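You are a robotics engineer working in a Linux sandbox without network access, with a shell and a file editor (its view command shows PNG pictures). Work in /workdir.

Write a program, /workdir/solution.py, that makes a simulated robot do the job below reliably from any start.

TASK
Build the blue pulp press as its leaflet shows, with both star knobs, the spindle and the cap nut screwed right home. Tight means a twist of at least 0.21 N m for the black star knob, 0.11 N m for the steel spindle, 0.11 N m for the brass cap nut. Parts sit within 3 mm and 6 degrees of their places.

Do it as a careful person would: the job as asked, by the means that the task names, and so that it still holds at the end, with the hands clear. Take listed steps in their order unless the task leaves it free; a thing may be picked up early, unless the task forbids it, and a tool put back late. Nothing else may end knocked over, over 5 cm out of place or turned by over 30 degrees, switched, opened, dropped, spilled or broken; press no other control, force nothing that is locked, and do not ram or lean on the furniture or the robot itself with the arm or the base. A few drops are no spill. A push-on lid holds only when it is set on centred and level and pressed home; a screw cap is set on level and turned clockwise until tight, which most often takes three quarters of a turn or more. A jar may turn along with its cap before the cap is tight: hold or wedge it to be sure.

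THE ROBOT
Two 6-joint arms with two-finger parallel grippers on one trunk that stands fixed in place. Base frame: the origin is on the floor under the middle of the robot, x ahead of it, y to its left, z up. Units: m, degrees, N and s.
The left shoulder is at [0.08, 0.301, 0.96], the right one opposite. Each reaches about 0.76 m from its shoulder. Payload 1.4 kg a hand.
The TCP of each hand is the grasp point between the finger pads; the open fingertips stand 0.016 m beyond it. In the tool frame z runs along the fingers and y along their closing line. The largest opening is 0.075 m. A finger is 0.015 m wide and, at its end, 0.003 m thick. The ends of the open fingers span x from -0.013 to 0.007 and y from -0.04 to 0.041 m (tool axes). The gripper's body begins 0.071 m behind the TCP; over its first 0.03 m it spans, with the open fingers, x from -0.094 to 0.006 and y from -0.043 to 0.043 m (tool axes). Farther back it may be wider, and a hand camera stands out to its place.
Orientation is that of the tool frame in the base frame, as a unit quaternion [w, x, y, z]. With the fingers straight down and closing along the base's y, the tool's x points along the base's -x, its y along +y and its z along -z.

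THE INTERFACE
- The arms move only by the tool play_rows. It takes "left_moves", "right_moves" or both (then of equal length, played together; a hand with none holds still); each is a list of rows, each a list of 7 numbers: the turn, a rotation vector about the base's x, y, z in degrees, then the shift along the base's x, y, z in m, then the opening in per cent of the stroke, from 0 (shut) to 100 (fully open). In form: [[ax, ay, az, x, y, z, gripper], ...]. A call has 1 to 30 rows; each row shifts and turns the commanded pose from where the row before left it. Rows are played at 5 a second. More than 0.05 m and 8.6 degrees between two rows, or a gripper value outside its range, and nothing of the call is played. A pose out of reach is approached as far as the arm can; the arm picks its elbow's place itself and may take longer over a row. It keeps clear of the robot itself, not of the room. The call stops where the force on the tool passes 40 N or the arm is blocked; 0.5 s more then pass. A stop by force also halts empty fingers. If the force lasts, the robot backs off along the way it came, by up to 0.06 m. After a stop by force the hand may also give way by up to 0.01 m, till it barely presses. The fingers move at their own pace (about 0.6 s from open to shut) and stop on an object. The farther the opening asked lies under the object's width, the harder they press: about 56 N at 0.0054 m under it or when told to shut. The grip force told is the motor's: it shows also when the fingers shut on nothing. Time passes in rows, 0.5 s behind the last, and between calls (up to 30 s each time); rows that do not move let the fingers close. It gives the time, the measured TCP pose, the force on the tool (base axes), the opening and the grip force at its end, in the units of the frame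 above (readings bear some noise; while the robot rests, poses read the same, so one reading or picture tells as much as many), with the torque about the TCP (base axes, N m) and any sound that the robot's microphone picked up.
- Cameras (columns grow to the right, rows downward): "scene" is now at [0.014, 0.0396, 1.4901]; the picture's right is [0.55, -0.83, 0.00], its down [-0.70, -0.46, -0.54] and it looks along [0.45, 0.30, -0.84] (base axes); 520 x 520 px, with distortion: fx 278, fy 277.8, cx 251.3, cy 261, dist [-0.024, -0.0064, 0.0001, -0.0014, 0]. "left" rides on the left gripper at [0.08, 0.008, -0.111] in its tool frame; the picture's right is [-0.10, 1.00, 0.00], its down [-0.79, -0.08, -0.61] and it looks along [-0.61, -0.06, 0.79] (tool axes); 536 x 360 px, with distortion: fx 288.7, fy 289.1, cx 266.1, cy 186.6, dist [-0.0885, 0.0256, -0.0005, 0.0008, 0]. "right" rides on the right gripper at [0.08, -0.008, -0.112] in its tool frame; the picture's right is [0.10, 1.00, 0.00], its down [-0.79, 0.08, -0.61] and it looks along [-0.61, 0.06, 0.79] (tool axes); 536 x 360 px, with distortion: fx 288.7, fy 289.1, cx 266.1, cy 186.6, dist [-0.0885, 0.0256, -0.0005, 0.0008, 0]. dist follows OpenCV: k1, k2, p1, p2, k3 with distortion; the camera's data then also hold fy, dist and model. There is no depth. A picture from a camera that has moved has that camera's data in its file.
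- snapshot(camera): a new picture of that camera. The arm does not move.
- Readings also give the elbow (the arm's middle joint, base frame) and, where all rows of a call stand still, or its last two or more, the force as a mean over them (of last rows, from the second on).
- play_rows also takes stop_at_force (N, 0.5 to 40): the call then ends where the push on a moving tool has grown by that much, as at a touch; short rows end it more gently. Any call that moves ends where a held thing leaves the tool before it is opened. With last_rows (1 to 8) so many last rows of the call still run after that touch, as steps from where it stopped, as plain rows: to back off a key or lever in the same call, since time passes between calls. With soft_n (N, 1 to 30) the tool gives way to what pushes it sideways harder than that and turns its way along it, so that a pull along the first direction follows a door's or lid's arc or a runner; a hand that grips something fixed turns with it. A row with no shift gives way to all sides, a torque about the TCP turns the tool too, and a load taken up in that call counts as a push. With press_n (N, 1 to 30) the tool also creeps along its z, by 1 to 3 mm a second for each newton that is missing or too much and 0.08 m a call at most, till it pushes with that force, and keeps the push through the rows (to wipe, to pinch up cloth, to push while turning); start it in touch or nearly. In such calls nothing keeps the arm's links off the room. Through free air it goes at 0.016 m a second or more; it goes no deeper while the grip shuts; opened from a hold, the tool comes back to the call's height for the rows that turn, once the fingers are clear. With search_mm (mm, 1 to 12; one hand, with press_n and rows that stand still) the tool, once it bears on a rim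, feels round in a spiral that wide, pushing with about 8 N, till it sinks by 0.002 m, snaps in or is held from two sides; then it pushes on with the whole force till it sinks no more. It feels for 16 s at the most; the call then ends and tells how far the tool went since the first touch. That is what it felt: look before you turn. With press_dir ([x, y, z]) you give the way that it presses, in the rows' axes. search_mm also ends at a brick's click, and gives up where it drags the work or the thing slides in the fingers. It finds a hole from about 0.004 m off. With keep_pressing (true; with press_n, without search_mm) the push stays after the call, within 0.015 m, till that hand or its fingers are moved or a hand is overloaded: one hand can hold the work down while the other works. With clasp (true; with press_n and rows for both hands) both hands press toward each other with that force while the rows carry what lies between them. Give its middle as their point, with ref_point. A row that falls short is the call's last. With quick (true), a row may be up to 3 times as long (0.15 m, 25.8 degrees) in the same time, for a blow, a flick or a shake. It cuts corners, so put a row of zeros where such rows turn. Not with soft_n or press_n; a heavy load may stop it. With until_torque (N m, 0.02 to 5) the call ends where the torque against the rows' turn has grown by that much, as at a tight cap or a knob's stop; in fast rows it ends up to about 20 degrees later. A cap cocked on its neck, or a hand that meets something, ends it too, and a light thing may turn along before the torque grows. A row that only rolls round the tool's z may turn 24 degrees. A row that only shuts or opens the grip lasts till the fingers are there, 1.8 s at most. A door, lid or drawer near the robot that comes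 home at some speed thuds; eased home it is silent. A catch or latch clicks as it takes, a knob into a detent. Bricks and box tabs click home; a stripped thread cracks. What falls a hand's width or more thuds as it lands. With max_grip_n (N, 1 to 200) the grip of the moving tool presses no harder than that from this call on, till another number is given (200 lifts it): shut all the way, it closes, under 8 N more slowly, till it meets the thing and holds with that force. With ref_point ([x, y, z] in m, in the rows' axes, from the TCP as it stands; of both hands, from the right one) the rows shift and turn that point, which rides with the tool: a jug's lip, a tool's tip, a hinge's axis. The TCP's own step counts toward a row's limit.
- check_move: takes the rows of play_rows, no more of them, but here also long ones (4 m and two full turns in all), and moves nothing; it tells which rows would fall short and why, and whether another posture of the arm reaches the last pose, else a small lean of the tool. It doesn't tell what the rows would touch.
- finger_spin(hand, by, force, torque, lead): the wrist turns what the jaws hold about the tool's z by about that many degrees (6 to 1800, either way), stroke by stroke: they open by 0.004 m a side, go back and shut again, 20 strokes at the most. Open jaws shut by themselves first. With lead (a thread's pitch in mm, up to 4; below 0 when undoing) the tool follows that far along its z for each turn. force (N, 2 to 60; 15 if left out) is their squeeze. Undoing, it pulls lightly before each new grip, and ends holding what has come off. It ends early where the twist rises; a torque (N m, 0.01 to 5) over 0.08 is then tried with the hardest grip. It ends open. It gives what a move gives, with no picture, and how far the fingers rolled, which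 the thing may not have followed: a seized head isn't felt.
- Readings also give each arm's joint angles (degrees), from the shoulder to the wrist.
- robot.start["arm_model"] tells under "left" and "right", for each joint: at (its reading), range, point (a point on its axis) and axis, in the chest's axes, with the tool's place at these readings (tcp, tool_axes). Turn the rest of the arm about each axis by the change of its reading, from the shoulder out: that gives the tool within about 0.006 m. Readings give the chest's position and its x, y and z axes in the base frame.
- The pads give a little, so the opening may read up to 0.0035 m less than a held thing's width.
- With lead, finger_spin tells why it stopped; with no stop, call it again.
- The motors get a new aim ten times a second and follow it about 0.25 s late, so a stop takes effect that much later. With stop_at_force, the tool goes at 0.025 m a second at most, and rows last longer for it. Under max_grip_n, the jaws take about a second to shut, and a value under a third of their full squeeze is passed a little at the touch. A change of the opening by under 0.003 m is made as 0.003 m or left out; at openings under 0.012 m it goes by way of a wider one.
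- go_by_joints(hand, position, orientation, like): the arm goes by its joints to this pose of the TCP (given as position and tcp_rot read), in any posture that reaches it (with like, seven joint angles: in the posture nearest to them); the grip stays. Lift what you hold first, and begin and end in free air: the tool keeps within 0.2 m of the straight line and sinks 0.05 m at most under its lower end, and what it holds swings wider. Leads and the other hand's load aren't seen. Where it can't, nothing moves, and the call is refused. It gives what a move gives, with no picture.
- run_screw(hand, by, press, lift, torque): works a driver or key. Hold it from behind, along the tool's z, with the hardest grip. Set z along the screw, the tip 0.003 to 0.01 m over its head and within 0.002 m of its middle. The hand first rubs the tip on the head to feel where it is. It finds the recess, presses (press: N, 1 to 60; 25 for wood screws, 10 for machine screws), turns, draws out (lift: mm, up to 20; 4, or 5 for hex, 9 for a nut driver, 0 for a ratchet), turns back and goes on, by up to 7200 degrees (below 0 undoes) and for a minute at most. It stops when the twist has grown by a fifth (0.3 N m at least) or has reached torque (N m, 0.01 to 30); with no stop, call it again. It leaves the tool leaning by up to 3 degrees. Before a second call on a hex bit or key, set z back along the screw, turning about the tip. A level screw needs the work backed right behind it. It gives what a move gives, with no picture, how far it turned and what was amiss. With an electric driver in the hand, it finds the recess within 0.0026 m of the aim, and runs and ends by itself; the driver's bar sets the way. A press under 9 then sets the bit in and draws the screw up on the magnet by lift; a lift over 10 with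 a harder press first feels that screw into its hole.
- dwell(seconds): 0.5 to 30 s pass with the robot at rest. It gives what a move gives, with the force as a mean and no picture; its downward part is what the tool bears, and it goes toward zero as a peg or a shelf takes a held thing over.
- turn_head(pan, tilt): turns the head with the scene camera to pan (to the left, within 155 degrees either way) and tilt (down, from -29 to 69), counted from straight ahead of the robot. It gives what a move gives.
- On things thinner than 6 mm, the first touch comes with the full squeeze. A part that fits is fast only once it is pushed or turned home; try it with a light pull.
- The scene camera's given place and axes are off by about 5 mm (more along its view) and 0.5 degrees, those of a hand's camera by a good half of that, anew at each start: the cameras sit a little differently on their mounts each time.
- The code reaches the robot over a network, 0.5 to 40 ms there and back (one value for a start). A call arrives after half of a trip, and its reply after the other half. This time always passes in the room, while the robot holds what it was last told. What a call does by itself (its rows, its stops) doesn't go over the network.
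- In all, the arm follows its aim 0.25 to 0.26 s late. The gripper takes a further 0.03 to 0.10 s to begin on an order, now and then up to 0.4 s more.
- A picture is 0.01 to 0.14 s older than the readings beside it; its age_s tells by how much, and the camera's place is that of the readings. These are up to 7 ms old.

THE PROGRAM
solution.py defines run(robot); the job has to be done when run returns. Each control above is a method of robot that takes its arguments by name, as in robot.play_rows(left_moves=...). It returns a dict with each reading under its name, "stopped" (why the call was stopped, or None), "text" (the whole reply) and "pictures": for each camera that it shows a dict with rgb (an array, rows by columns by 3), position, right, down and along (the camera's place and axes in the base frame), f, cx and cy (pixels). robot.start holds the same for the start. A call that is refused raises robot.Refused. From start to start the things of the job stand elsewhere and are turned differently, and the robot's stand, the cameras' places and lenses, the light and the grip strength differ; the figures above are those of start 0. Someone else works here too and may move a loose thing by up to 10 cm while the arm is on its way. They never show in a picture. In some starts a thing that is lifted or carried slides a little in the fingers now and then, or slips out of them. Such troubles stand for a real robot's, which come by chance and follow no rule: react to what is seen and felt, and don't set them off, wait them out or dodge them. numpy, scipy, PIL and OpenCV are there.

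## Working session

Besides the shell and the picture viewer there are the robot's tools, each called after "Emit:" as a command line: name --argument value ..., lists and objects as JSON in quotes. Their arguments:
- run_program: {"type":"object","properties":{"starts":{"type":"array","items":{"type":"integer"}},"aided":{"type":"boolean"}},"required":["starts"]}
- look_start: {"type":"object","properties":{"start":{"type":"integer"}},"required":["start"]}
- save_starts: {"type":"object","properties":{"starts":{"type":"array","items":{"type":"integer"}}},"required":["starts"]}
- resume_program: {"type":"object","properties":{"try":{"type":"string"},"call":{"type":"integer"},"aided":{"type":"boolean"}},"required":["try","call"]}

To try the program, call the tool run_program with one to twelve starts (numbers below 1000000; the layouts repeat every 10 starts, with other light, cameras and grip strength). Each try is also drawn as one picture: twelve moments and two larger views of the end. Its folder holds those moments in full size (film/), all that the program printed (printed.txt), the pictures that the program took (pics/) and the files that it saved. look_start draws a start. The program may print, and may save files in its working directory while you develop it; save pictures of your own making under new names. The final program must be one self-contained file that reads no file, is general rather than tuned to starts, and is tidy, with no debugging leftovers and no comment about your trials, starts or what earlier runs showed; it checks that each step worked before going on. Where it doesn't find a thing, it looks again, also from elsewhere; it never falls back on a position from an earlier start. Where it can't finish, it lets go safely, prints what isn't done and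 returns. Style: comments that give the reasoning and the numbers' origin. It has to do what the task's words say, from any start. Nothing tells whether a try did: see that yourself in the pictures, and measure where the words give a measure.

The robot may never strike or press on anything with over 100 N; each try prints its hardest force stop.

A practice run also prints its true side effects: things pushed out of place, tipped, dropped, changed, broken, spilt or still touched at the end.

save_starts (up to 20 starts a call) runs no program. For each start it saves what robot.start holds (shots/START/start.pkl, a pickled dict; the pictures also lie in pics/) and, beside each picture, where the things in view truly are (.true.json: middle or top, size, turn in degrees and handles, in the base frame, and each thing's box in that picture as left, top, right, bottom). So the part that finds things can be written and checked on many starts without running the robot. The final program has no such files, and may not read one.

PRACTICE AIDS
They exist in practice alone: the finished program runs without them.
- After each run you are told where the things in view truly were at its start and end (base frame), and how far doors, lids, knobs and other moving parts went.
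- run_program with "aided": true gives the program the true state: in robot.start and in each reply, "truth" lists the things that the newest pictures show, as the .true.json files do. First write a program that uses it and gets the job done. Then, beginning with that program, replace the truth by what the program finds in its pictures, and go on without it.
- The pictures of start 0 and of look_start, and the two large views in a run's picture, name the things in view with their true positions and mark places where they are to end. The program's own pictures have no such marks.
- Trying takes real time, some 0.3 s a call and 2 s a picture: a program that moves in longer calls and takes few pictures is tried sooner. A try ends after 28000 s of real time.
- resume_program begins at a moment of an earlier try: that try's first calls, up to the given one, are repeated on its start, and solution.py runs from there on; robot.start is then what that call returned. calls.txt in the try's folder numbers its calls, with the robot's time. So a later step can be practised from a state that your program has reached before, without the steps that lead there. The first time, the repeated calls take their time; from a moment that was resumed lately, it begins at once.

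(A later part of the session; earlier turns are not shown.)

```bash
cd /workdir && cat src/80_handling.py src/85_screwing.py
```

```text
# ------------------------------------------------------------------- taking and setting down

FAIR = np.array([2.5, 2.5, 3, 1.2 * MM, 1.2 * MM, 3 * MM])      # near enough for open fingers
SPUN = dict(knob=10, dish=3, yoke=1)    # degrees by which a part's turn may be misjudged


def height(thing, seat):
    return carried(inverse(seat.T), thing.T[:3, 3])[2]


def spin_of(thing, T):
    """Degrees by which a thing is turned about its axis from the pose T."""
    return bearing((inverse(T) @ thing.T)[:3, 0])


def slack(part):
    """How well a part is lined up before it goes in. The yoke's eyes are 75 mm from its
    middle, so that 0.4 degrees of turn use up half of their play."""
    twist = {0: 8, 1: 2, 2: 0.4}[part.turns]
    return np.array([2, 2, twist, 0.45 * part.play * MM, 0.45 * part.play * MM, 2.5 * MM])


class Handling(Planner):

    def press(self):
        return [t for t in self.things if self.base in t.chain()]

    def eye_on(self, arm, thing, reach):
        """Finds, in a new picture, where a thing and its neighbours are from the hand."""
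        view, lying = self.look(arm), thing.name == "spindle" and not thing.parent
        near = [t for t in self.things if norm(t.T[:3, 3] - thing.T[:3, 3]) < 0.2 + t.shape.radius
                and (t.parent or t.name not in ("leaflet", "spindle"))]
        hunt([view], near if lying else self.press() if thing.parent else [thing], self.things, arm.hand,
             twist_grid(*[(sliding(axis, 1.5), reach) for axis in view.camera.T[:3, :2].T]))
        freedom = {t: spread((0, 0, 1), (2, 2, 0)) for t in near if t not in self.press()}
        freedom[arm.hand] = spread(0.4, 3)
        freedom[thing] = spread((0, 0, 5), (0.15, 0.15, 2) if thing.parent else (3, 3, 0))
        if thing.name in SPUN:
            hunt([view], [thing], self.things, thing,
                 twist_grid((turning(thing.T[:3, 2], SPUN[thing.name] / 2), 7)))
        found = fit([view], near, self.things, freedom, (6, 6, 4, 4, 3, 2, 2))[0]
        arm.believe()
        others = [t for t in self.things if t is not thing]
        shown = view.shows(carried(thing.T, thing.shape.skin), others).mean()
        if lying:
            merit, seen = self.match_spindle([view], spot_under(thing, self.table), 4 + 2 * reach, thing.T[:3, 2])
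            self.note("lying", view, [seen], merit, shown, gap(thing.T, seen.T))
            there = merit > 4 and seen.T[:3, 2] @ thing.T[:3, 2] > 0.9
            if there and shown > 0.4:
                thing.T = seen.T @ turn("z", spin_of(thing, seen.T))    # its roll doesn't show
        else:
            self.note("eye", view, [t for t in near if t is not thing] + [thing], found[thing], shown)
            there = found[thing] > (0.25 if thing.parent else 0.3)
        # Of a part that is largely hidden, one picture proves nothing.
        if not there and shown > (0.7 if lying else 0.3):
            raise Lost(thing, f"the {thing.name} is not where it was")

    def surround(self, arm, thing, grasp, spin, spare):
        """Brings the open fingers down round a thing, along the plane of their pads."""
        tool = lambda rise: raised(thing.T @ grasp.tool(spin), rise)
        clear = max(top(thing) - carried(tool(0), PINCH)[2] + 0.018, 0.02)   # tips over its top
        self.park(self.other(arm))
        arm.asked = grasp.gape(spare)
        rises = np.arange(clear + 0.03, 0.019, -0.01)
        hovers = arm.joints(np.array([tool(rise) for rise in rises]))
        room = self.clearance(arm, hovers, finger_balls(arm.asked), [thing]) / MM
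        margin = np.minimum(np.minimum(arm.leeway(hovers), room / 2), 3)
        highest = np.minimum.accumulate(margin[::-1])[::-1].round().argmax()
        clear = min(clear, rises[highest])
        self.travel(arm, hovers[highest])
        self.eye_on(arm, thing, 6)
        arm.move(arm.line(tool(clear)), 0.5)
        self.eye_on(arm, thing, 2)
        arm.trim(tool(clear), FAIR * [1, 1, 1, 1.5, 1.5, 2], PINCH, 5)
        arm.move(arm.line(tool(2 * MM)), 0.25)
        if arm.trim(tool(0.5 * MM), np.r_[FAIR[:5], 1.2 * MM], PINCH, 6) > 4:
            raise Mishap(f"the fingers don't get round the {thing.name}")

    def rake(self, thing, arm, hook, end):
        """Draws a part nearer with the shut fingertips. They may be aimed up to 6 mm under the
        table, so as to slide on it for sure; at full stretch the soft arm makes 1 N of that."""
        tool = lambda T, rise: shift(*thing.T[:3, 3] + rise * UP) @ T
        clear, tip = top(thing) - self.table + 0.016, TIP[:3, 3]
        pull = ((end - hook) @ TIP)[:3, 3] * [1, 1, 0]
        self.park(self.other(arm))
        self.draw_back()
        arm.grip(0)
        arm.play([], 3)
        self.travel(arm, arm.joints(tool(hook, clear)))
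        for reach in (6, 2):
            self.eye_on(arm, thing, reach)
            arm.trim(tool(hook, clear), FAIR, tip, 5)
        arm.move(arm.line(tool(hook, 0.014)), 0.2)
        arm.trim(tool(hook, 0.014), FAIR, tip, 4)
        arm.sink(carried(arm.hand.T, tip)[2] - carried(tool(hook, 0), tip)[2], tip)
        self.note("hooked", gap(arm.hand.T @ TIP, tool(hook, 0) @ TIP))
        stroke = nudged(tool(hook, 0) @ TIP, np.outer(np.linspace(0.1, 1, 10), gap(hook @ TIP, end @ TIP)))
        arm.move(arm.joints(stroke @ inverse(TIP)), 0.2, free=False)
        self.note("raked", gap(arm.hand.T @ TIP, tool(end, 0) @ TIP))
        arm.move(arm.line(shift(*-pull / 12) @ arm.hand.T), 0.2, free=False)
        thing.T = shift(*pull) @ thing.T
        arm.rise(clear + 0.02)
        self.find_again(thing)

    def take(self, thing, carry):
        arm, grasp = carry.arm, carry.grasp
        self.surround(arm, thing, grasp, carry.spin, 0.018)
        arm.grip(0, PARTS[thing.name].squeeze)
        self.note("grip", gap(thing.T @ grasp.tool(carry.spin), arm.hand.T), arm.opening)
        if abs(arm.opening - (grasp.width - MM)) > 4 * MM:
            raise Lost(thing, f"the fingers missed the {thing.name}")
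        rise = 0.05 if thing.parent is None else PARTS[thing.name].entry * MM + 0.03
        thing.attach(arm.hand)
        arm.held, arm.gripped = thing, arm.opening
        # The pads have centred it and set it square to themselves.
        planned, y = inverse(grasp.tool(carry.spin)), np.array([0, 1, 0])
        pivot = shift(*carried(inverse(planned), PINCH))
        off, axis = gap(planned @ pivot, thing.local @ pivot), planned[:3, 2] * (1 - y)
        off = np.r_[off[:3] * y + (off[:3] @ axis) * axis, off[3:] * (1 - y)]
        thing.local = nudged(planned @ pivot, off) @ inverse(pivot)
        arm.rise(rise, 0.4)
        self.check_hold(arm)

    def slip(self, arm, mm, degrees):
        """The freedom of a part between the pads: it may slide along them and swing about
        the closing line."""
        thing, (x, y, z) = arm.held, arm.hand.T[:3, :3].T
        pinch = carried(arm.hand.T, PINCH) - thing.T[:3, 3]
        return np.array([sliding(x, mm), sliding(z, mm), turning(y, degrees, pinch),
                         sliding(y, 1 if thing.name == "knob" else 0.4), turning(x, 0.3, pinch),
                         turning(z, 0.3, pinch),
                         turning(thing.T[:3, 2], SPUN.get(thing.name, 0))]).T

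    def check_hold(self, arm):
        """Measures how the part lies in the fingers; it may have slid or turned there. The
        farther a fit strays from what was known, the more edges it has to gain."""
        thing, view = arm.held, self.look(arm)
        if arm.opening < arm.gripped / 2:
            raise Mishap(f"the {thing.name} has slipped out")
        A, known, fits = self.slip(arm, 1, 1.5).T, thing.local, []
        for reach, handicap in ((0, 0), (3, 0.03), (9, 0.12)):
            thing.local = known
            if reach and thing.name in SPUN:
                hunt([view], [thing], [thing], thing, twist_grid(
                    (A[6] / 2, {"yoke": 30}.get(thing.name, 7)), (2 * A[0], 2)))
            if reach:
                hunt([view], [thing], [thing], thing, twist_grid(*[(a, reach) for a in A[:3]]))
            found = fit([view], [thing], [thing], {thing: self.slip(arm, 1.5, 2)}, (6, 4, 4, 3, 2, 2))[0]
            fits.append((found[thing] - handicap, thing.local))
        found, thing.local = max(fits, key=lambda option: option[0])
        self.note("hold", view, thing, [f for f, _ in fits], gap(known, thing.local))
        if found < 0.23:
            raise Mishap(f"the {thing.name} is not seen in the hand")

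    def post_watcher(self, arm, point):
        """A hand's camera looks along its fingers and can't tell depth; so the other hand
        watches from the side, and from a new place each time. Returns the arms with a view."""
        watcher, thing = self.other(arm), arm.held
        watcher.asked = WIDEST
        Q, cameras = self.vantages(watcher, point, 0.15, 0.36, 30000)
        eyes, own = cameras[:, :3, 3], carried(arm.hand.T, arm.mount[:3, 3]) - point
        skin = carried(thing.T, thing.shape.skin)
        P = np.r_[skin[::1 + len(skin) // 20], point + Tube.ring(0.02, 0)[0][::6]]
        hands, balls = self.in_the_way(watcher)
        known = [t for t in self.things if t is not thing] + [hands[1 + self.arms.index(arm)]]
        merit = self.share_in_view(watcher, cameras, P) ** 2 / norm(eyes - point)
        merit *= 0.1 + np.abs(np.sin(np.radians(bearing(eyes - point) - bearing(own))))
        merit *= np.minimum(norm(eyes - carried(watcher.hand.T, watcher.mount[:3, 3])), 0.12)
        best = np.argsort(-merit)[:60]
        merit = [merit[k] * in_sight(P, eyes[k], known, balls).mean() ** 2 for k in best]
        for k in best[np.argsort(merit)[::-1][:3]]:
            if self.travel(watcher, Q[k], insist=False):
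                return [arm, watcher]
        return [arm]

    def sight_press(self, arms, thing, freedom, reach):
        """Fits the hands and one part against the press, in new pictures. Returns the shares
        of the edges found of the press and of that part."""
        views = [self.look(arm) for arm in arms]
        press = [t for t in self.press() if t is not thing]
        for view in views if reach else ():
            hunt([view], press, self.things, view.camera.parent, twist_grid(
                *[(sliding(axis, 1.2), reach) for axis in view.camera.T[:3, :2].T]))
        free = {arm.hand: spread(0.4, 3) if reach else spread(0.2, 1.5) for arm in arms}
        free.update({t: spread((0, 0, 0.3), (0.3, 0.3, 0.3)) for t in press if t is not self.base})
        free[thing] = freedom
        found, in_view, _ = fit(views, press + [thing], self.things, free, (6, 6, 4, 4, 3, 3, 2, 2))
        if thing is arms[0].held and len(arms) > 1:
            # Along the holder's line of sight the fit may have caught on the wrong edges.
            first, hand = {frame: frame.local for frame in free}, arms[0].hand
            depth = unit((thing.T[:3, 3] - views[0].eye) * [1, 1, 0])
            hunt(views[1:], [thing], self.things, hand, twist_grid(
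                (sliding(depth, 0.6), 12), (sliding(UP, 0.8), 4), (turning(hand.T[:3, 1], 1), 3)))
            second = fit(views, press + [thing], self.things, free, (4, 4, 3, 3, 2, 2))
            if second[0][thing] > found[thing]:
                found, in_view, _ = second
            else:
                for frame, local in first.items():
                    frame.local = local
        for arm in arms:
            arm.believe()
        of_press = np.average([found[t] for t in press], weights=[in_view[t] for t in press])
        self.note("sight", views, press + [thing], (of_press, found[thing]))
        return of_press, found[thing]

    def sight_hold(self, arms, reach=0):
        thing = arms[0].held
        of_press, of_part = self.sight_press(arms, thing, self.slip(arms[0], 1.5, 2), reach)
        if of_press < 0.35:
            raise Lost(self.base, "the press is not where it was")
        if of_part < 0.35:
            self.check_hold(arms[0])

    def placing(self, carry, place):
        """The tool's pose that has the held part so high over a place, as it now lies in the
        fingers."""
        thing, turns = carry.arm.held, PARTS[carry.arm.held.name].turns
        turned = bearing((carry.grasp.tool(carry.spin_there) @ thing.local)[:3, 0])
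        turned -= wrapped(turned, 360 / turns) if turns else 0
        return lambda rise: shift(z=rise) @ place.T @ turn("z", turned) @ inverse(thing.local)

    def set_down(self, carry):
        """Puts the held part on the table, aiming 5 mm under it to be sure of the touch."""
        arm, tool = carry.arm, self.placing(carry, Frame(carry.stop))
        self.travel(arm, arm.joints(tool(0.04)))
        arm.move(arm.line(tool(0.008)), 0.3)
        arm.trim(tool(0.008), FAIR * [1, 1, 3, 3, 3, 1], PINCH, 4)
        arm.sink(0.013, PINCH)
        thing = self.release(arm, None, 0.04)
        thing.T = carry.stop @ turn("z", spin_of(thing, carry.stop))

    def enter(self, arm, tool, seat):
        """Lines the held part up over its place and lowers it till its host guides it.
        Returns the arms that have a view of it."""
        thing = arm.held
        part, hover = PARTS[thing.name], 4 * MM
        entry, free = part.entry * MM, (part.entry - part.thread) * MM
        plunge, enough = min(free + MM, 7 * MM), min(free - 1.5 * MM, 3.5 * MM)

        def poised():
            q = arm.joints(shift(*aside) @ tool(entry))
            return arm.pose(arm.sunk(q, -hover, thing.local[:3, 3]))

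        # Should the pictures mislead, later tries are made farther, nearer and to the sides.
        for tried, (far, left) in enumerate([(0, 0), (0, 0), (1, 0), (0, 0), (-1, 0), (0, 1),
                                             (0, -1), (2, 0), (-2, 0)]):
            if tried % 2 == 0:
                self.check_hold(arm)
            if tried in (0, 3):
                arms = self.post_watcher(arm, carried(seat.T, [0, 0, entry]))
                self.sight_hold(arms, 6)
            heading = turn("z", bearing(arm.hand.T[:3, 2]))
            aside = carried(heading, [far, left, 0]) * part.play * MM
            for _ in range(3):
                if norm(gap(arm.hand.T, poised())[3:]) > 4 * MM:
                    arm.move([arm.joints(poised())], 0.15)
                arm.trim(poised(), slack(part), thing.local[:3, 3])
                self.sight_hold(arms)
                miss = gap(thing.T, poised() @ thing.local)
                self.note("miss", miss)
                if np.abs(miss / slack(part)).max() < 1.4:
                    break
            over = height(thing, seat) - entry
            arm.sink(over + plunge, thing.local[:3, 3])
            self.note("depth", entry - height(thing, seat), gap(thing.T, seat.T))
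            if MM < entry - height(thing, seat) < enough:
                # It is past the rim, but the shoulder's arc has it rubbing on one side.
                arm.move(arm.line(shift(*aside) @ tool(entry - plunge - MM)), 0.1, free=False)
                self.note("depth", entry - height(thing, seat), gap(thing.T, seat.T))
            depth = entry - height(thing, seat)
            if depth > enough:
                return arms
            arm.move([arm.sunk(arm.q, -hover - depth - 2 * MM, thing.local[:3, 3])], 0.15, free=False)
        raise Mishap(f"the {thing.name} won't go in")

    def insert(self, carry, seat):
        arm, thing = carry.arm, carry.arm.held
        part, tool = PARTS[thing.name], self.placing(carry, seat)
        entry, rest = part.entry * MM, part.thread * MM
        self.travel(arm, arm.joints(tool(entry + 0.03)))
        arm.move(arm.line(tool(entry + 0.014)), 0.3)
        arms = self.enter(arm, tool, seat)
        if height(thing, seat) > rest + 4 * MM:
            arm.move(arm.line(tool(rest + 2 * MM)), 0.2, free=False)
        # Its guide leaves it some play, and the plays of a stack add up: so centre it.
        centred = tool(height(thing, seat))
        arm.trim(centred, FAIR * [1, 1, 1, 0.7, 0.7, 1], thing.local[:3, 3], 4)
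        arm.sink(max(height(thing, seat) - rest, 0) + 2 * MM, thing.local[:3, 3])
        self.note("seat", gap(thing.T, seat.T))
        self.release(arm, self.base, np.clip(entry + 0.03, 0.04, 0.07))
        self.check_seat(arms, thing, seat, rest)

    def check_seat(self, arms, thing, seat, rise):
        """Makes sure that a part sits `rise` over its seat, with a margin on what the task allows."""
        spin = spin_of(thing, seat.T)
        thing.T = seat.T @ shift(z=rise) @ turn("z", spin)
        found = self.sight_press(arms, thing, spread((1.5, 1.5, 3), (1.5, 1.5, 2)), 2)[1]
        off, turns = gap(seat.T @ shift(z=rise), thing.T), PARTS[thing.name].turns
        spin = spin_of(thing, seat.T)
        self.note("set", thing.name, off[3:] * 1e3, lean(thing.T), spin, found)
        if found < 0.3:
            raise Lost(thing, f"the {thing.name} is not seen in its place")
        if (norm(off[3:5]) > 2.3 * MM or abs(off[5]) > (2 + 3 * (rise > 0)) * MM or lean(thing.T) > 4
                or turns and abs(wrapped(spin, 360 / turns)) > 4.5):
            raise Mishap(f"the {thing.name} sits askew")
        thing.T = seat.T @ shift(*inverse(seat.T)[:3, :3] @ off[3:] * [1, 1, rise > 0]) @ shift(z=rise) @ turn("z", spin)

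    def release(self, arm, parent, rise):
        thing = arm.held
        arm.relax()
        arm.grip(arm.opening + 0.01)
        arm.held = None
        thing.attach(parent)
        arm.rise(rise)
        return thing


# ------------------------------------------------------------------------------ screwing
# The tilted hand swings round the part's axis, lets go, swings back and grips again.

LIGHT_GRIP, FIRM_GRIP = 15, 45      # N; the first slips at about 0.2 N m and so can't strip a thread
DOWNWARD = np.array([0, 0, 0, 0, 0, -2.0])      # N, to let a thread catch
WRIST_FRICTION = 0.2    # N m: the most that the twist reads while a part turns freely
WIND_UP = 0.045         # N m for each degree that the aim runs ahead of a part that is stuck


class Screwing(Handling):

    def screw(self, thing, seat):
        """Runs a part down in quick, light strokes. Within the pictures' error of its seat,
        or where it stops sinking, it is turned step by step with a firm grip till it's tight."""
        part = PARTS[thing.name]
        pitch, limit = part.pitch * MM, WRIST_FRICTION + 2 * part.tight
        arm, grasp, spins = self.plan_strokes(thing, seat)
        self.surround(arm, thing, grasp, spins[0] - spin_of(thing, seat.T), 0.014)

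        def path(spins, pitch=0):
            axis = pose(seat.T[:3, :3], thing.T[:3, 3])
            return arm.joints(axis @ shift(z=pitch * (spins - spins[0]) / 360) @ grasp.tool(spins))

        def spin():
            middle = spins.mean()
            return middle + bearing((inverse(seat.T) @ arm.hand.T @ inverse(grasp.tool(middle)))[:3, 0])

        bias, turned, unseen, seen = np.zeros(6), 0, 0, height(thing, seat)
        stalled = resisted = False
        while True:
            if turned > 360 * (part.thread / part.pitch + 4):
                raise Mishap(f"the {thing.name} turns and turns")
            to_go = 360 * (height(thing, seat) - 0.4 * MM) / pitch
            firm = stalled or to_go < 30
            arm.grip(0, FIRM_GRIP if firm else LIGHT_GRIP)
            if abs(arm.opening - part.width * MM) > 5 * MM:
                raise Mishap(f"the fingers missed the {thing.name}")
            start = aim = spin()
            try:
                if not firm:
                    end = max(spins[-1], start - to_go)
                    arm.move(path(np.linspace(start, end, len(spins)), pitch), 1.2, False, 2, DOWNWARD)
                while firm and aim > spins[-1] and (arm.twist < limit or aim == start):
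                    aim -= np.clip((limit + 0.05 - max(arm.twist, 0)) / WIND_UP, 2, 4 if resisted else 8)
                    arm.play(arm.aims_along(path(np.array([start, aim]), pitch)[1:], DOWNWARD), 2)
                    self.note("step", start - aim, start - spin(), arm.twist)
                # Tight is what a fresh grip turns no farther than the pads give.
                resisted = arm.twist > (limit if firm else WRIST_FRICTION)
                tight = firm and resisted and start - spin() < 20
            except Halted:
                resisted, tight = True, False       # the part has forced the fingers off it
            angle = start - spin()
            self.note("stroke", firm, resisted, angle, arm.twist, arm.opening, height(thing, seat))
            drop = min(pitch * angle / 360, max(height(thing, seat), 0))
            thing.T = thing.T @ shift(z=-drop) @ turn("z", -angle)
            turned, unseen = turned + max(angle, 30), unseen + max(angle, 30)
            if firm or resisted:
                arm.relax()
            arm.grip(grasp.gape(0.014))
            if not tight:
                Q = path(np.linspace(spin(), spins[0], len(spins)))
                arm.move(Q + np.outer(np.linspace(0, 1, len(Q)), bias), 1.2, False, 1)
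                bias += 0.5 * (Q[-1] - arm.q).clip(-1, 1)
            stalled = firm or resisted
            if resisted or unseen > 300:
                arm.play([], 2)
                thing.T = seat.T @ shift(z=height(thing, seat)) @ turn("z", spin_of(thing, seat.T))
                self.eye_on(arm, thing, 1)
                self.note("high", gap(seat.T, thing.T))
                sunk, seen = seen - height(thing, seat), height(thing, seat)
                stalled = resisted or (seen < 2 * MM and sunk < 0.4 * pitch * unseen / 360)
                unseen = 0
            if tight:
                break
            ready = arm.pose(path(spins[:1])[0])
            if np.abs(gap(arm.hand.T, ready) / FAIR).max() > 2.2:
                arm.trim(ready, FAIR * [1, 1, 2, 1.6, 1.6, 0.6], PINCH, 4)
        arm.rise(top(thing) - carried(arm.hand.T, PINCH)[2] + 0.035)
        self.check_seat([arm], thing, seat, 0)
```

```bash
cd /workdir && cat src/90_run.py src/20_parts.py
```

```text
# ------------------------------------------------------------------------------- the job

class Job(Screwing):

    def __init__(self, robot):
        super().__init__(robot)
        self.placed, self.started, self.missing, self.carry = [], [], [], None

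    def order(self):
        """The parts and their seats, in the order of the leaflet."""
        hosts = {"base": self.base}
        for name, part in PARTS.items():
            if self.lacking(name):
                raise Mishap(f"a {name} is nowhere to be seen")
            # Of two like parts, each goes to the rod on its own side.
            alike = sorted(self.named(name), key=lambda t: t.T[:3, 3] @ self.base.T[:3, 0])
            for thing, place in zip(alike, part.seats):
                yield thing, Frame(place, hosts[part.host])
                hosts[name] = thing

    def hemmed_in(self, steps):
        """The parts that no hand will get at with ease, once the press has grown to their turn."""
        places, found = {thing: thing.local for thing, _ in steps}, []
        for thing, seat in steps:
            found += [thing] * int(self.holds(thing, thing.T).max() < 0.12)
            thing.local = seat.T
        for thing, place in places.items():
            thing.local = place
        return found

    def build(self):
        steps = list(self.order())
        awkward = self.hemmed_in(steps)
        for thing, seat in steps:
            if thing in awkward:
                self.persevere(lambda: thing not in self.hemmed_in(steps) or self.fetch(thing, seat),
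                               thing, seat, 5)
        for thing, seat in steps:
            if not self.persevere(lambda: self.advance(thing, seat), thing, seat, 12):
                raise Mishap(f"the {thing.name} could not be fitted")
            self.placed.append(thing.name)

    def persevere(self, step, thing, seat, tries):
        """Repeats a step till it reports success, starting afresh after each mishap."""
        trouble, self.setbacks = None, 0
        for _ in range(tries):
            try:
                if trouble:
                    self.recover(seat)
                    trouble = None
                if step():
                    return True
            except Mishap as mishap:
                trouble, self.setbacks = mishap, self.setbacks + 1
                print(f"{mishap}; trying again".capitalize())
                self.note("mishap", mishap)
                if isinstance(mishap, Lost) and mishap.thing not in self.missing:
                    self.missing.append(mishap.thing)
        if trouble:
            self.recover(seat)
        return False

    def fetch(self, thing, seat):
        """Moves a part to a handier place before its turn. Tells whether that is all that
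        can be done for it now."""
        place, host = seat.local, PARTS[thing.name].host
        while host != "base":       # its hosts are not in their places yet
            place, host = PARTS[host].seats[0] @ place, PARTS[host].host
        self.carry = self.plan(thing, Frame(place, self.base), early=True)
        if self.carry:
            self.take(thing, self.carry)
            self.set_down(self.carry)
            return True
        stroke = self.plan_rake(thing)
        if stroke:
            self.rake(thing, *stroke)
        return not stroke

    def advance(self, thing, seat):
        """One carry, and the screwing if it was the last. Tells whether the part is home."""
        if thing not in self.started:
            self.carry = self.plan(thing, seat)
            if self.carry is None:
                stroke = not thing.parent and self.plan_rake(thing)
                if not stroke:
                    raise Lost(thing, f"no hand gets at the {thing.name}")
                self.rake(thing, *stroke)
                return False
            self.take(thing, self.carry)
            if self.carry.stop is not None:
                self.set_down(self.carry)
                return False
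            self.insert(self.carry, seat)
            self.started.append(thing)
        if PARTS[thing.name].thread:
            self.screw(thing, seat)
        return True

    def recover(self, seat):
        """Frees the hands, and looks for whatever is not where it was thought to be."""
        for arm in self.arms:
            thing, rise = arm.held, 0.04
            if thing:
                arm.play([], 4)     # fingers that have lost their part take a moment to shut
            if thing and arm.opening < arm.gripped / 2:
                thing.attach(None)
                arm.held = None
                self.missing += [thing] * (thing not in self.missing)
            elif thing and norm(gap(thing.T, seat.T)[3:5]) < 0.02:
                rise = max(PARTS[thing.name].entry * MM + 0.02 - height(thing, seat), 0.01)
            if not arm.held and arm.asked == 0:
                arm.grip(arm.opening + 0.012)
            if self.clearance(arm, arm.q[None], arm.riders())[0] < ROOMY - MM:
                arm.rise(rise)
        for arm in self.arms:
            if arm.held:
                self.park(self.other(arm))
                try:
                    self.check_hold(arm)
                except Mishap:
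                    self.missing += [arm.held] * (arm.held not in self.missing)
                aside = self.plan(arm.held, seat, self.carry)
                if aside is None:
                    raise Mishap(f"there is no room to put the {arm.held.name} down")
                self.set_down(aside)
        while self.missing:
            thing = self.missing[0]
            self.find_again(thing)
            self.started = [t for t in self.started if t is not thing]
            self.missing.pop(0)

    def finish(self):
        """Leaves the hands empty and clear, and says what isn't done."""
        for arm in self.arms:
            for _ in range(3):
                try:
                    self.let_go(arm)
                    self.draw_back()
                    self.park(arm)
                    break
                except Mishap as mishap:
                    print(f"While clearing away: {mishap}")
        wanted = collections.Counter({name: len(part.seats) for name, part in PARTS.items()})
        undone = list((wanted - collections.Counter(self.placed)).elements())
        print("Not done: " + ", ".join(undone) if undone else "The press is built.")

    def let_go(self, arm):
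        """Lowers what a hand still holds till something bears it, and opens the fingers."""
        while arm.held:
            before = arm.hand.T[2, 3]
            with contextlib.suppress(Halted):
                arm.move(arm.line(shift(z=-0.015) @ arm.hand.T), 0.2, free=False)
            if before - arm.hand.T[2, 3] < 0.008:
                self.release(arm, None, 0.05)
        if arm.asked == 0:
            arm.grip(arm.opening + 0.012)


def run(robot):
    job = Job(robot)
    try:
        job.survey()
        job.build()
    except Mishap as mishap:
        print(f"Gave up: {mishap}")
    finally:
        job.finish()


# ------------------------------------------------------------------------ the press
# Sizes in mm, measured in close pictures of the parts. Each part's origin is the middle
# of its underside as it sits in the press. The base's x runs through both rods and its
# tongue points along -y.

RODS = (-75, 75)
ROD_TOP = 176
CUP_RING = -82.4

SHAPES = {
    "base": Shape(
        Prism(0, 11.5, box(-97.7, 97.7, -53.7, 53.7, 18), seen="bt"),
        Prism(0, 11.5, box(-30.8, 30.8, -112.7, 0, 18), seen="bt"),
        Tube(11.5, 16.8, 24.5, 22.4, at=at(y=CUP_RING), seen="o"),
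        Tube(11.5, 46, 39.2, top=30.3, seen="bs"),
        Tube(46, 52.5, 48.4, seen=""),
        Tube(46, 61, 51.7, 48.2, seen="btos"),
        *[Tube(11.5, 62, 15.4, top=11.9, at=at(x)) for x in RODS],
        *[Tube(62, ROD_TOP, 4, at=at(x), seen="ts") for x in RODS]),
    "cup": Shape(Tube(1.4, 32.4, 20, 19.9, top=23, seen="btos"), Tube(0, 2, 19, seen="")),
    "dish": Shape(
        Tube(0, 21.6, 46, 43, seen="btos"), Tube(0, 4, 43, seen="t"), Tube(4, 13, 3, seen="s"),
        Tube(45, 74.8, 6.8, 3.2, at=at(z=7.7) @ turn("x", 90), seen="tos"),
        *[Prism(4, 12, box(35, 43, -4, 4), at=turn("z", a), seen="")
          for a in (45, 135, 225, 315)]),
    "disc": Shape(Tube(0, 14, 29, 4.1)),
    "basket": Shape(Tube(0, 60, 34, 31)),
    "ram": Shape(Tube(0, 8, 30), Tube(8, 60, 10.6)),
    "pillar": Shape(Tube(0, 80, 10, 5.3)),
    "yoke": Shape(
        Prism(0, 18, box(-66, -10, -10, 10), seen="bt"),
        Prism(0, 18, box(10, 66, -10, 10), seen="bt"),
        Tube(0, 18, 17.9, 8, seen="bts"), Tube(18, 22, 13, 9, seen="btos"),
        *[Tube(0, 18, 14.9, 4.5, at=at(x)) for x in RODS]),
    "knob": Shape(
        Prism(7, 21, rounded([(10.8 * np.sin(a), -10.8 * np.cos(a))
                              for a in np.radians(range(0, 360, 72))], 5.7)),
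        Tube(0, 7, 9, seen="bs"), Tube(20.5, 21, 4, seen="t")),
    "spindle": Shape(
        Tube(0, 2, 4.8, top=6.4, seen="b"), Tube(2, 36.2, 6.5, seen="s"), Tube(36.2, 51.6, 14.2),
        Tube(51.6, 74.4, 4.9, seen="ts"), Tube(74.4, 86, 2.8, seen="ts")),
    "wheel": Shape(Tube(0.5, 7.5, 40, 31), Tube(0, 23.7, 13.1, 5.4, seen="tos")),
    "nut": Shape(Tube(0, 12, 12.5), Tube(12, 15.8, 11.1, top=9, seen="s"),
                 Tube(15.8, 19.6, 9, top=3, seen="s")),
    "holder": Shape(
        Prism(0, 7.5, box(-26, 26, -75, 75, 6), seen="bt"),
        Tube(7.5, 47, 14, 8, at=at(y=52), seen="btos"),
        *[Tube(7.5, 30, 3.5, at=at(y=y), seen="") for y in (-4, -54)]),
    "leaflet": Shape(
        Prism(-8, 0, box(-213, 213, -5, 320), at=at(z=6) @ turn("x", 56), seen=""),
        Outline([(-213, 100, 0), (-213, 0, 0), (213, 0, 0), (213, 100, 0)],
                at=at(z=6) @ turn("x", 52))),
}


class Part(NamedTuple):
    """How a part is held and where it goes; lengths in mm."""
    pinch: float        # height at which the fingers take it
    width: float        # its width there
    squeeze: float      # N
    weight: float       # N, from its size and material
    host: str           # the part that guides it to its place
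    seats: list         # that place, in the host's frame
    entry: float        # height over the seat at which the host begins to guide it
    play: float         # how far off centre it still goes in
    turns: int = 0      # how many turned positions look and fit alike; 0 for a round part
    thread: float = 0   # height over the seat at which it stops sliding and must be turned
    pitch: float = 0
    tight: float = 0    # N m, as the task asks


# In the order of the leaflet.
PARTS = {
    "cup": Part(24, 45, 12, 0.2, "base", [at(y=CUP_RING, z=11.5)], 5.3, 2),
    "dish": Part(16, 6, 40, 0.8, "base", [at(z=52.5)], 8.5, 2, turns=1),
    "disc": Part(12.5, 58, 25, 0.3, "dish", [at(z=4)], 9, 1),
    "basket": Part(48, 68, 25, 0.8, "dish", [at(z=4)], 14, 1),
    "ram": Part(54, 21, 30, 0.3, "basket", [at(z=14)], 46, 1),
    "pillar": Part(60, 20, 30, 0.5, "base", [at(x, z=62) for x in RODS], ROD_TOP - 62, 1.3),
    "yoke": Part(15, 36, 40, 0.8, "base", [at(z=142)], ROD_TOP - 142, 0.8, turns=2),
    "knob": Part(15.5, 32, 20, 0.2, "base", [at(x, z=160) for x in RODS], ROD_TOP - 160, 1,
                 thread=7.5, pitch=1.25, tight=0.21),
    "spindle": Part(46, 29, 30, 0.8, "yoke", [at(z=-10.2)], 32.2, 1, thread=11.4, pitch=2, tight=0.11),
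    "wheel": Part(21, 26, 30, 0.4, "spindle", [at(z=52)], 34, 1),
    "nut": Part(14, 25, 20, 0.3, "spindle", [at(z=76)], 10, 1, thread=6, pitch=1, tight=0.11),
}
```

```bash
cd /workdir && cat src/70_survey.py
```

```text
# ------------------------------------------------------ getting to know robot and table

def persistent(look):
    """A look that is cut short is tried twice more; its vantage is drawn anew each time."""
    @functools.wraps(look)
    def again(self, *args, **options):
        for _ in range(2):
            try:
                return look(self, *args, **options)
            except Halted as mishap:
                print(f"{mishap}; looking from elsewhere".capitalize())
                self.draw_back()
        return look(self, *args, **options)
    return again


class Survey(Room):
    """Finds the base, measures the robot's own errors against it, then finds the parts."""

    def find_base(self):
        pan, tilt = self.robot.start["head pan, tilt"]
        for more in (0, 25, -25):
            if more:
                self.robot.turn_head(pan=pan + more, tilt=tilt)
            view = self.look()
            chart = Chart([view], shift(0.48, 0, self.table), (0.8, 1.4))
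            for T in chart.candidates("base", np.eye(4), range(-180, 180, 5), 3):
                base = Thing("base", SHAPES["base"], T)
                found = fit([view], [base], [base], {base: spread((0, 0, 3), (5, 5, 10))},
                            (4, 3, 3, 2, 2))[0]
                if found[base] > 0.5 and chart.colour_share(base, []) > 0.6:
                    self.base, self.things, self.table = base, [base], T[2, 3]
                    self.guess = base.T
                    self.fence_in(carried(base.T, [[-0.35, 0, 0], [0.35, 0, 0]]))
                    return view
        raise Mishap("the base is nowhere to be seen")

    def fence_in(self, P):
        """Only the room between the parts and the arms is known to be free. To the sides of
        it there may be bottles (0.1 m high), and farther out a wall."""
        self.fences = []
        for outward in np.outer((-1, 1), self.base.T[:3, 0]):
            parts = (P @ outward).max()
            parked = [arm.balls(PARKED, finger_balls(WIDEST)) for arm in self.arms]
            arms = max((centres @ outward + radii).max() for centres, radii in parked)
            self.fences.append((outward, parts + 0.07, max(parts + 0.11, arms + 0.04)))

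    def fit_mount(self, arm, views):
        """The camera's true place on the hand, from where its pictures show the fingers."""
        camera, copies = Frame(arm.mount), [copy.copy(view) for view in views]
        for view in copies:
            view.camera, view.hands, view.balls = camera, [], view.balls[:0]
        fingers = Thing("fingers", finger_outlines(arm.side, arm.opening), np.eye(4))
        fit(copies, [fingers], [], {camera: spread(0.3, 4)}, (16, 16, 12, 12, 8, 8, 5, 5, 3, 2, 2))
        arm.mount = camera.T
        for view in views:
            seen_from = view.camera.T
            view.camera.local = arm.mount
            view.camera.parent.T = seen_from @ inverse(arm.mount)

    @persistent
    def sight_base(self, arm, visited):
        """Takes a picture of the whole base from a posture unlike those visited, and finds
        from it where the hand truly is. The readings may be 6 degrees off at first."""
        centre = carried(self.base.T, [0, -0.02, 0.04])
        Q, cameras = self.vantages(arm, centre, 0.22, 0.55)
        distance = norm(cameras[:, :3, 3] - centre)
        merit = self.share_in_view(arm, cameras, carried(self.base.T, self.base.shape.skin[::9]))
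        merit = merit ** 3 / distance ** 2
        if visited:
            merit *= cdist(Q * [2, 1, 1, 1, 1, 0.5], np.array(visited) * [2, 1, 1, 1, 1, 0.5]).min(1)
        self.travel(arm, Q[merit.argmax()])
        view, hand = self.look(arm), arm.hand
        right, down, along = view.camera.T[:3, :3].T
        eye, aim = view.eye - hand.T[:3, 3], centre - hand.T[:3, 3]
        for step, n in ((0.5, 12), (0.3, 3)):
            hunt([view], [self.base], self.things, hand, twist_grid(
                (turning(right, step, eye), n), (turning(down, step, eye), n),
                (turning(unit(aim - eye), 3 * step, eye), 2)))
        found, _, doubt = fit([view], [self.base], self.things, {hand: spread(2, 12)})
        return view, found[self.base], doubt[hand]

    def solve_offsets(self, sightings):
        """The arms' errors and the base's pose that explain all sightings of the base best.
        The sizes expected of them were measured against the level table; flexing leaves
        about 0.6 mm and 0.15 degrees that none of them explains."""
        taken = [(self.arms.index(arm), angles, inverse(self.base.T) @ view.camera.parent.T,
                  np.linalg.inv(np.linalg.cholesky(doubt + spread(0.15, 0.6) ** 2)))
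                 for arm, angles, view, doubt in sightings]

        def errors(x):
            offsets = x[:12].reshape(2, 6) * [1.3, 0.8, 0.8, 1.8, 1.8, 1.8]
            askew = x[12:24].reshape(2, 6) @ spread((0.4, 0.4, 0), (6, 6, 2)) - [0, 1.1, 0, 0, 0, 0]
            seats = [shift(*shoulder(arm.side)) for arm in self.arms]
            stands = [nudged(T, twist) @ inverse(T) for T, twist in zip(seats, askew)]
            return offsets, stands, nudged(self.guess, spread((0, 0, 1), (10, 10, 8))[:, 2:] @ x[24:])

        def misfit(x):
            offsets, stands, base = errors(x)
            return np.concatenate([x] + [
                weight @ gap(base @ seen, stands[i] @ tool_pose(self.arms[i].side, angles + offsets[i]))
                for i, angles, seen, weight in taken])

        x = least_squares(misfit, np.zeros(28), loss="soft_l1", f_scale=2).x
        offsets, stands, self.base.T = errors(x)
        self.table = self.base.T[2, 3]
        for (_, _, view, _), (_, _, seen, _) in zip(sightings, taken):
            view.camera.parent.T = self.base.T @ seen
        for arm, offset, stand in zip(self.arms, offsets, stands):
            arm.offset, arm.stand, arm.usual_stand = offset, stand, stand
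            arm.renew()
        return misfit(x)

    def calibrate(self):
        """Six good sightings for each arm; returns their pictures."""
        sightings = []
        for arm in self.arms:
            visited, views = [], []
            while len(views) < 6:
                if len(visited) == 12:
                    raise Mishap(f"the {arm.name} hand gets no clear picture of the base")
                view, found, doubt = self.sight_base(arm, visited)
                visited.append(arm.q)
                if found > 0.5:
                    views.append(view)
                    sightings.append((arm, arm.q - arm.offset, view, doubt))
                    self.fit_mount(arm, views)
                    self.solve_offsets(sightings)
            self.park(arm)
        return [view for _, _, view, _ in sightings]

    @persistent
    def glance(self, point, span=0.12, earlier=(), floor=ROD_TOP * MM):
        """A picture of the table for `span` round a point, from as near and as steeply above
        as the nearer arm gets, and from elsewhere than the `earlier` pictures. While parts
        are still unaccounted for, the arm stays `floor` over the table."""
        arm = min(self.arms, key=lambda a: norm(shoulder(a.side) - point))
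        self.park(self.other(arm))
        arm.asked, self.floor = WIDEST, min(self.floor, floor)
        Q, cameras = self.vantages(arm, point, 0.09 + 1.3 * span, 0.5, 30000)
        if len(Q) == 0:
            raise Mishap(f"the {arm.name} hand gets no view of the table")
        x, y = grid(*[np.linspace(-span, span, 7)] * 2)
        P, eyes = point + np.c_[x, y, 0 * x + 0.01], cameras[:, :3, 3]
        merit = self.share_in_view(arm, cameras, P) ** 2 * (eyes - point)[:, 2] / norm(eyes - point) ** 3
        for view in earlier:
            merit *= np.minimum(norm(unit(eyes - point) - unit(view.eye - point)), 0.6)
        best = np.argsort(-merit)[:30]
        merit = [merit[k] * in_sight(P, eyes[k], self.things, np.zeros((0, 4))).mean() ** 2 for k in best]
        self.travel(arm, Q[best[np.argmax(merit)]])
        return self.place_view(self.look(arm))

    def find_leaflet(self, views):
        """The board that carries the leaflet leans behind the press. Its drawings would pass
        for parts, and the hands must stay off it."""
        board = Thing("leaflet", SHAPES["leaflet"], self.base.T @ shift(y=0.2))
        known, back = [self.base, board], self.base.T[:3, 1]
        hunt(views, [board], known, board, twist_grid((sliding(back, 3), 30), (turning(UP, 0.7), 25)))
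        hunt(views, [board], known, board,
             twist_grid((sliding(board.T[:3, 0], 2), 100), (sliding(back, 2), 2)))
        if fit(views, [board], known, {board: spread((0, 0, 1), (5, 5, 0))}, (4, 3, 2))[0][board] > 0.5:
            self.things.append(board)

    def likeness(self, thing, views):
        """Lays a thing on the pictures that show it best; tells how well it fits them."""
        known = [t for t in self.things if t is not thing] + [thing]
        best = sorted(views, key=lambda v: -v.edges(thing, known)[3].sum())[:5]
        found, in_view, _ = fit(best, [thing], known, {thing: spread((0, 0, 8), (4, 4, 0))},
                                (4, 3, 2, 2))
        return found[thing] * (in_view[thing] > 15)

    def named(self, name):
        return [t for t in self.things if t.name == name]

    def vacant(self, thing):
        """Whether a thing could lie there: in front of the leaflet, and not inside another."""
        behind = any(carried(inverse(t.T), thing.T[:3, 3])[1] > 0.02 for t in self.named("leaflet"))
        return not behind and not any(overlap(thing, other) for other in self.things)

    def spot(self, name, chart):
        """The part that a chart shows, or None. Even a faint part shows over 0.43 of its
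        edges, and chance matches stay below that."""
        if name == "spindle":
            return self.spot_spindle(chart)
        guesses = [Thing(name, SHAPES[name], T)
                   for T in chart.candidates(name, np.eye(4), YAWS.get(name, [0]), 12)]
        matches = [(0.425, None)]
        for thing in list(filter(self.vacant, guesses))[:4]:
            merit = self.likeness(thing, chart.views) * min(chart.colour_share(thing, self.things) / 0.5, 1)
            matches += [(merit, thing)] * self.vacant(thing)
        self.note("spot", name, [m for m, _ in matches[1:]])
        return max(matches, key=lambda match: match[0])[1]

    def match_spindle(self, views, point, reach, expected=None):
        """The spindle's best pose within `reach` mm of a point on the table, and its merit.
        It may lie on the table or on the holder's plate, or stand in the holder's socket.
        One picture may mistake its ends by a merit of 1 or 2, so an `expected` axis gets 3."""
        others, holders = [t for t in self.things if t.name != "spindle"], self.named("holder")
        cues = [steel_cues(view, others, point) for view in views]

        def best(poses, moves):
            merits = sum(spindle_merits(v, c, others, poses, moves) for v, c in zip(views, cues))
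            if expected is not None:
                merits -= 3 * (poses[:, None, :3, 2] @ expected < 0.95)
            i, j = np.unravel_index(merits.argmax(), merits.shape)
            return merits[i, j], Thing("spindle", SHAPES["spindle"], shift(*moves[j]) @ poses[i])

        def lying(point, reach, step, yaws):
            x, y = grid(*[np.arange(-reach, reach + step / 2, step) * MM] * 2)
            moves = np.c_[x, y, 0 * x]
            for holder in holders:
                under = carried(inverse(holder.T), point + moves + 3 * MM * UP)
                moves[holder.shape.distance(under) < 0, 2] = 7.5 * MM
            return best(shift(*point) @ turn("z", yaws) @ LYING, moves)

        rough = lying(point, reach, 2 + reach // 20, np.arange(0, 360, 9))[1].T @ inverse(LYING)
        matches = [lying(np.r_[rough[:2, 3], point[2]], 3, 0.75, bearing(rough[:3, 0]) + np.arange(-8, 9, 2))]
        for socket in (holder.T @ at(y=52, z=10) for holder in holders):
            if norm(socket[:3, 3] - point) < 0.04:
                matches.append(best(socket[None], np.zeros((1, 3))))
        return max(matches, key=lambda match: match[0])

    def spot_spindle(self, chart):
        """From afar it is no more than a glint. So the glints are ranked by the pictures at
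        hand, and then looked at closely from three sides."""
        points = [(T @ inverse(LYING))[:3, 3]
                  for T in chart.candidates("spindle", LYING, range(0, 180, 6), 10)
                  if self.vacant(Thing("spindle", SHAPES["spindle"], T))]
        guesses, seen, best = [], [], (10, None)
        for point in points + [carried(t.T, [0, 0.052, 0]) for t in self.named("holder")]:
            ring = point + Tube.ring(0.04, 0.015)[0][::10]
            views = sorted(chart.views, key=lambda v: v.shows(ring, self.things).mean() ** 2
                           * (point - v.eye)[2] / norm(v.eye - point) ** 3)
            guesses.append(self.match_spindle(views[:2], point, 24))
        self.note("glints", [round(m, 1) for m, _ in guesses])
        for _, guess in sorted(guesses, key=lambda guess: -guess[0]):
            point = spot_under(guess, self.table)
            if best[0] < 16 and len(seen) < 5 and all(norm(point - p) > 0.02 for p in seen):
                seen.append(point)
                views = [self.glance(point, 0.07, floor=0.075)]
                merit, thing = self.match_spindle(views, point, 24)
                if merit > 2.5:
                    for _ in range(2):
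                        views.append(self.glance(spot_under(thing, self.table), 0.07, views, 0.075))
                    merit, thing = self.match_spindle(views, point, 24)
                self.note("spindle", views, [thing], merit)
                if merit > best[0] and not any(overlap(thing, t) for t in self.things if t.name != "holder"):
                    best = merit, thing
        return best[1]

    def chart(self, views, origin, size, boldly=False):
        """What is known is left out of the pictures. But the spindle may lie on the holder,
        and a part that is still missing may stand in front of the leaflet's drawings."""
        kept = ("holder", "leaflet") if boldly else ("holder",)
        return Chart(views, origin, size, [t for t in self.things if t.name not in kept])

    def find_clutter(self, views):
        """Other things on the table: where all pictures see a colour that no known part has."""
        chart = Chart(views, self.base.T, (1.3, 0.5), self.things)
        solid, points = True, [np.array([[0, 0, 0.0]])]
        for z in range(8, 140, 16):
            solid = solid & (chart.layer(z, "vivid").real > 0.8)
            i, j = np.nonzero(cv2.erode(np.uint8(solid), np.ones((3, 3)))[::2, ::2])
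            points += [chart.place(2 * i, 2 * j, (z + more) * MM)[:, :3, 3] for more in (0, 16)]
        self.clutter = cKDTree(np.concatenate(points))

    def place_view(self, view):
        """Corrects a hand's picture by the things that are known."""
        known = [t for t in self.things if t.name not in ("leaflet", "spindle")]
        if known:
            hand, (right, down, _) = view.camera.parent, view.camera.T[:3, :3].T
            hunt([view], known, self.things, hand, twist_grid((sliding(right, 1.2), 5), (sliding(down, 1.2), 5)))
            fit([view], known, self.things, {hand: spread(0.4, 3)}, (6, 4, 3, 2))
        return view

    def overview(self, earlier=()):
        """Pictures of the table on both sides of the press, and behind it if it's not the
        first time."""
        places = [(x, y) for x in (-0.25, 0.27) for y in (-0.1, 0.1)]
        if earlier:
            places = (places + [(-0.06, 0.1), (0.06, 0.1)]) + self.dice.uniform(-0.04, 0.04, (6, 2))
        return [self.glance(carried(self.base.T, [x, y, 0]), earlier=earlier[-6:]) for x, y in places]

    def find_again(self, thing):
        """Looks for a thing that has been moved or dropped: round its last place from two
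        sides, then all over the table."""
        group = [t for t in self.things if thing in t.chain()]
        last, views = spot_under(thing, self.table), []
        self.things = [t for t in self.things if t not in group]
        floor, self.floor = self.floor, min(2 * thing.shape.radius, ROD_TOP * MM) - ROOMY / 2
        try:
            for attempt in range(4):
                wide = attempt > 1
                views += self.overview(views) if wide else [self.glance(last, earlier=views)]
                region = (self.base.T, TABLE) if wide else (shift(*last), (0.34, 0.34))
                for boldly in (False, True):
                    found = self.spot(thing.name, self.chart(views, *region, boldly))
                    self.note("again", views[-1:], [found or thing], bool(found))
                    if found:
                        thing.parent, thing.local = None, found.T
                        self.extent = np.r_[self.extent, [thing.T[:3, 3]]]
                        self.fence_in(self.extent)
                        return
            raise Mishap(f"the {thing.name} is nowhere to be seen")
        finally:
            self.things, self.floor = self.things + group, floor

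    def survey(self):
        for arm in self.arms:
            self.park(arm)
        views = [self.find_base()] + self.calibrate()
        fit(views[:1], [self.base], self.things, {self.head: spread(0.5, 5)})
        views += self.overview()
        self.find_leaflet(views)
        for attempt in range(6):
            # Each round leaves out what the ones before have found: the faintest parts come last.
            for names in (("yoke", "holder", "ram", "wheel", "knob", "nut", "dish", "basket", "disc"),
                          ("cup", "pillar")):
                chart = self.chart(views, self.base.T, TABLE, boldly=attempt % 2)
                for name in names:
                    for _ in range(self.lacking(name)):
                        self.things += filter(None, [self.spot(name, chart)])
            if not any(self.lacking(name) for name in PARTS if name != "spindle"):
                break
            if attempt % 2:
                views += self.overview(views)
        self.find_clutter(views)
        for attempt in range(3):
            if self.lacking("spindle"):
                views += self.overview(views) if attempt else []
                self.things += filter(None, [self.spot("spindle", self.chart(views, self.base.T, TABLE))])
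        self.stake_out()
        return views

    def lacking(self, name):
        return (len(PARTS[name].seats) if name in PARTS else 1) - len(self.named(name))

    def stake_out(self):
        """Between the parts' places there is sure to be table to put things down on."""
        self.extent = np.array([t.T[:3, 3] for t in self.things if t.name != "leaflet"])
        x, y = grid(*[np.arange(-0.5, 0.5, 0.01)] * 2)
        P, sides = carried(self.base.T, np.c_[x, y, 0 * x]), ConvexHull(self.extent[:, :2]).equations
        self.bench = P[(P[:, :2] @ sides[:, :2].T + sides[:, 2]).max(1) < 0]
        self.fence_in(self.extent)
        # The table's height is known better than any thing's place, hence the 4 mm.
        self.floor = -4 * MM


UP = np.array([0, 0, 1.0])
LYING = at(z=14.5) @ turn("y", 90) @ at(z=-44)      # the spindle, balanced on its collar
YAWS = dict(knob=range(0, 72, 12), dish=range(0, 360, 10), yoke=range(0, 180, 5),
            holder=range(0, 360, 5), base=range(0, 360, 5))
TABLE = (0.9, 0.48)     # the region round the press that is searched for parts


def spot_under(thing, table):
    return np.r_[carried(thing.T, thing.shape.centre)[:2], table]


def overlap(a, b):
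    inside = b.shape.distance(carried(inverse(b.T) @ a.T, a.shape.skin)) < -1 * MM
    apart = norm(carried(a.T, a.shape.centre) - carried(b.T, b.shape.centre))
    return inside.mean() > 0.1 or (apart < 15 * MM and "holder" not in (a.name, b.name))
```

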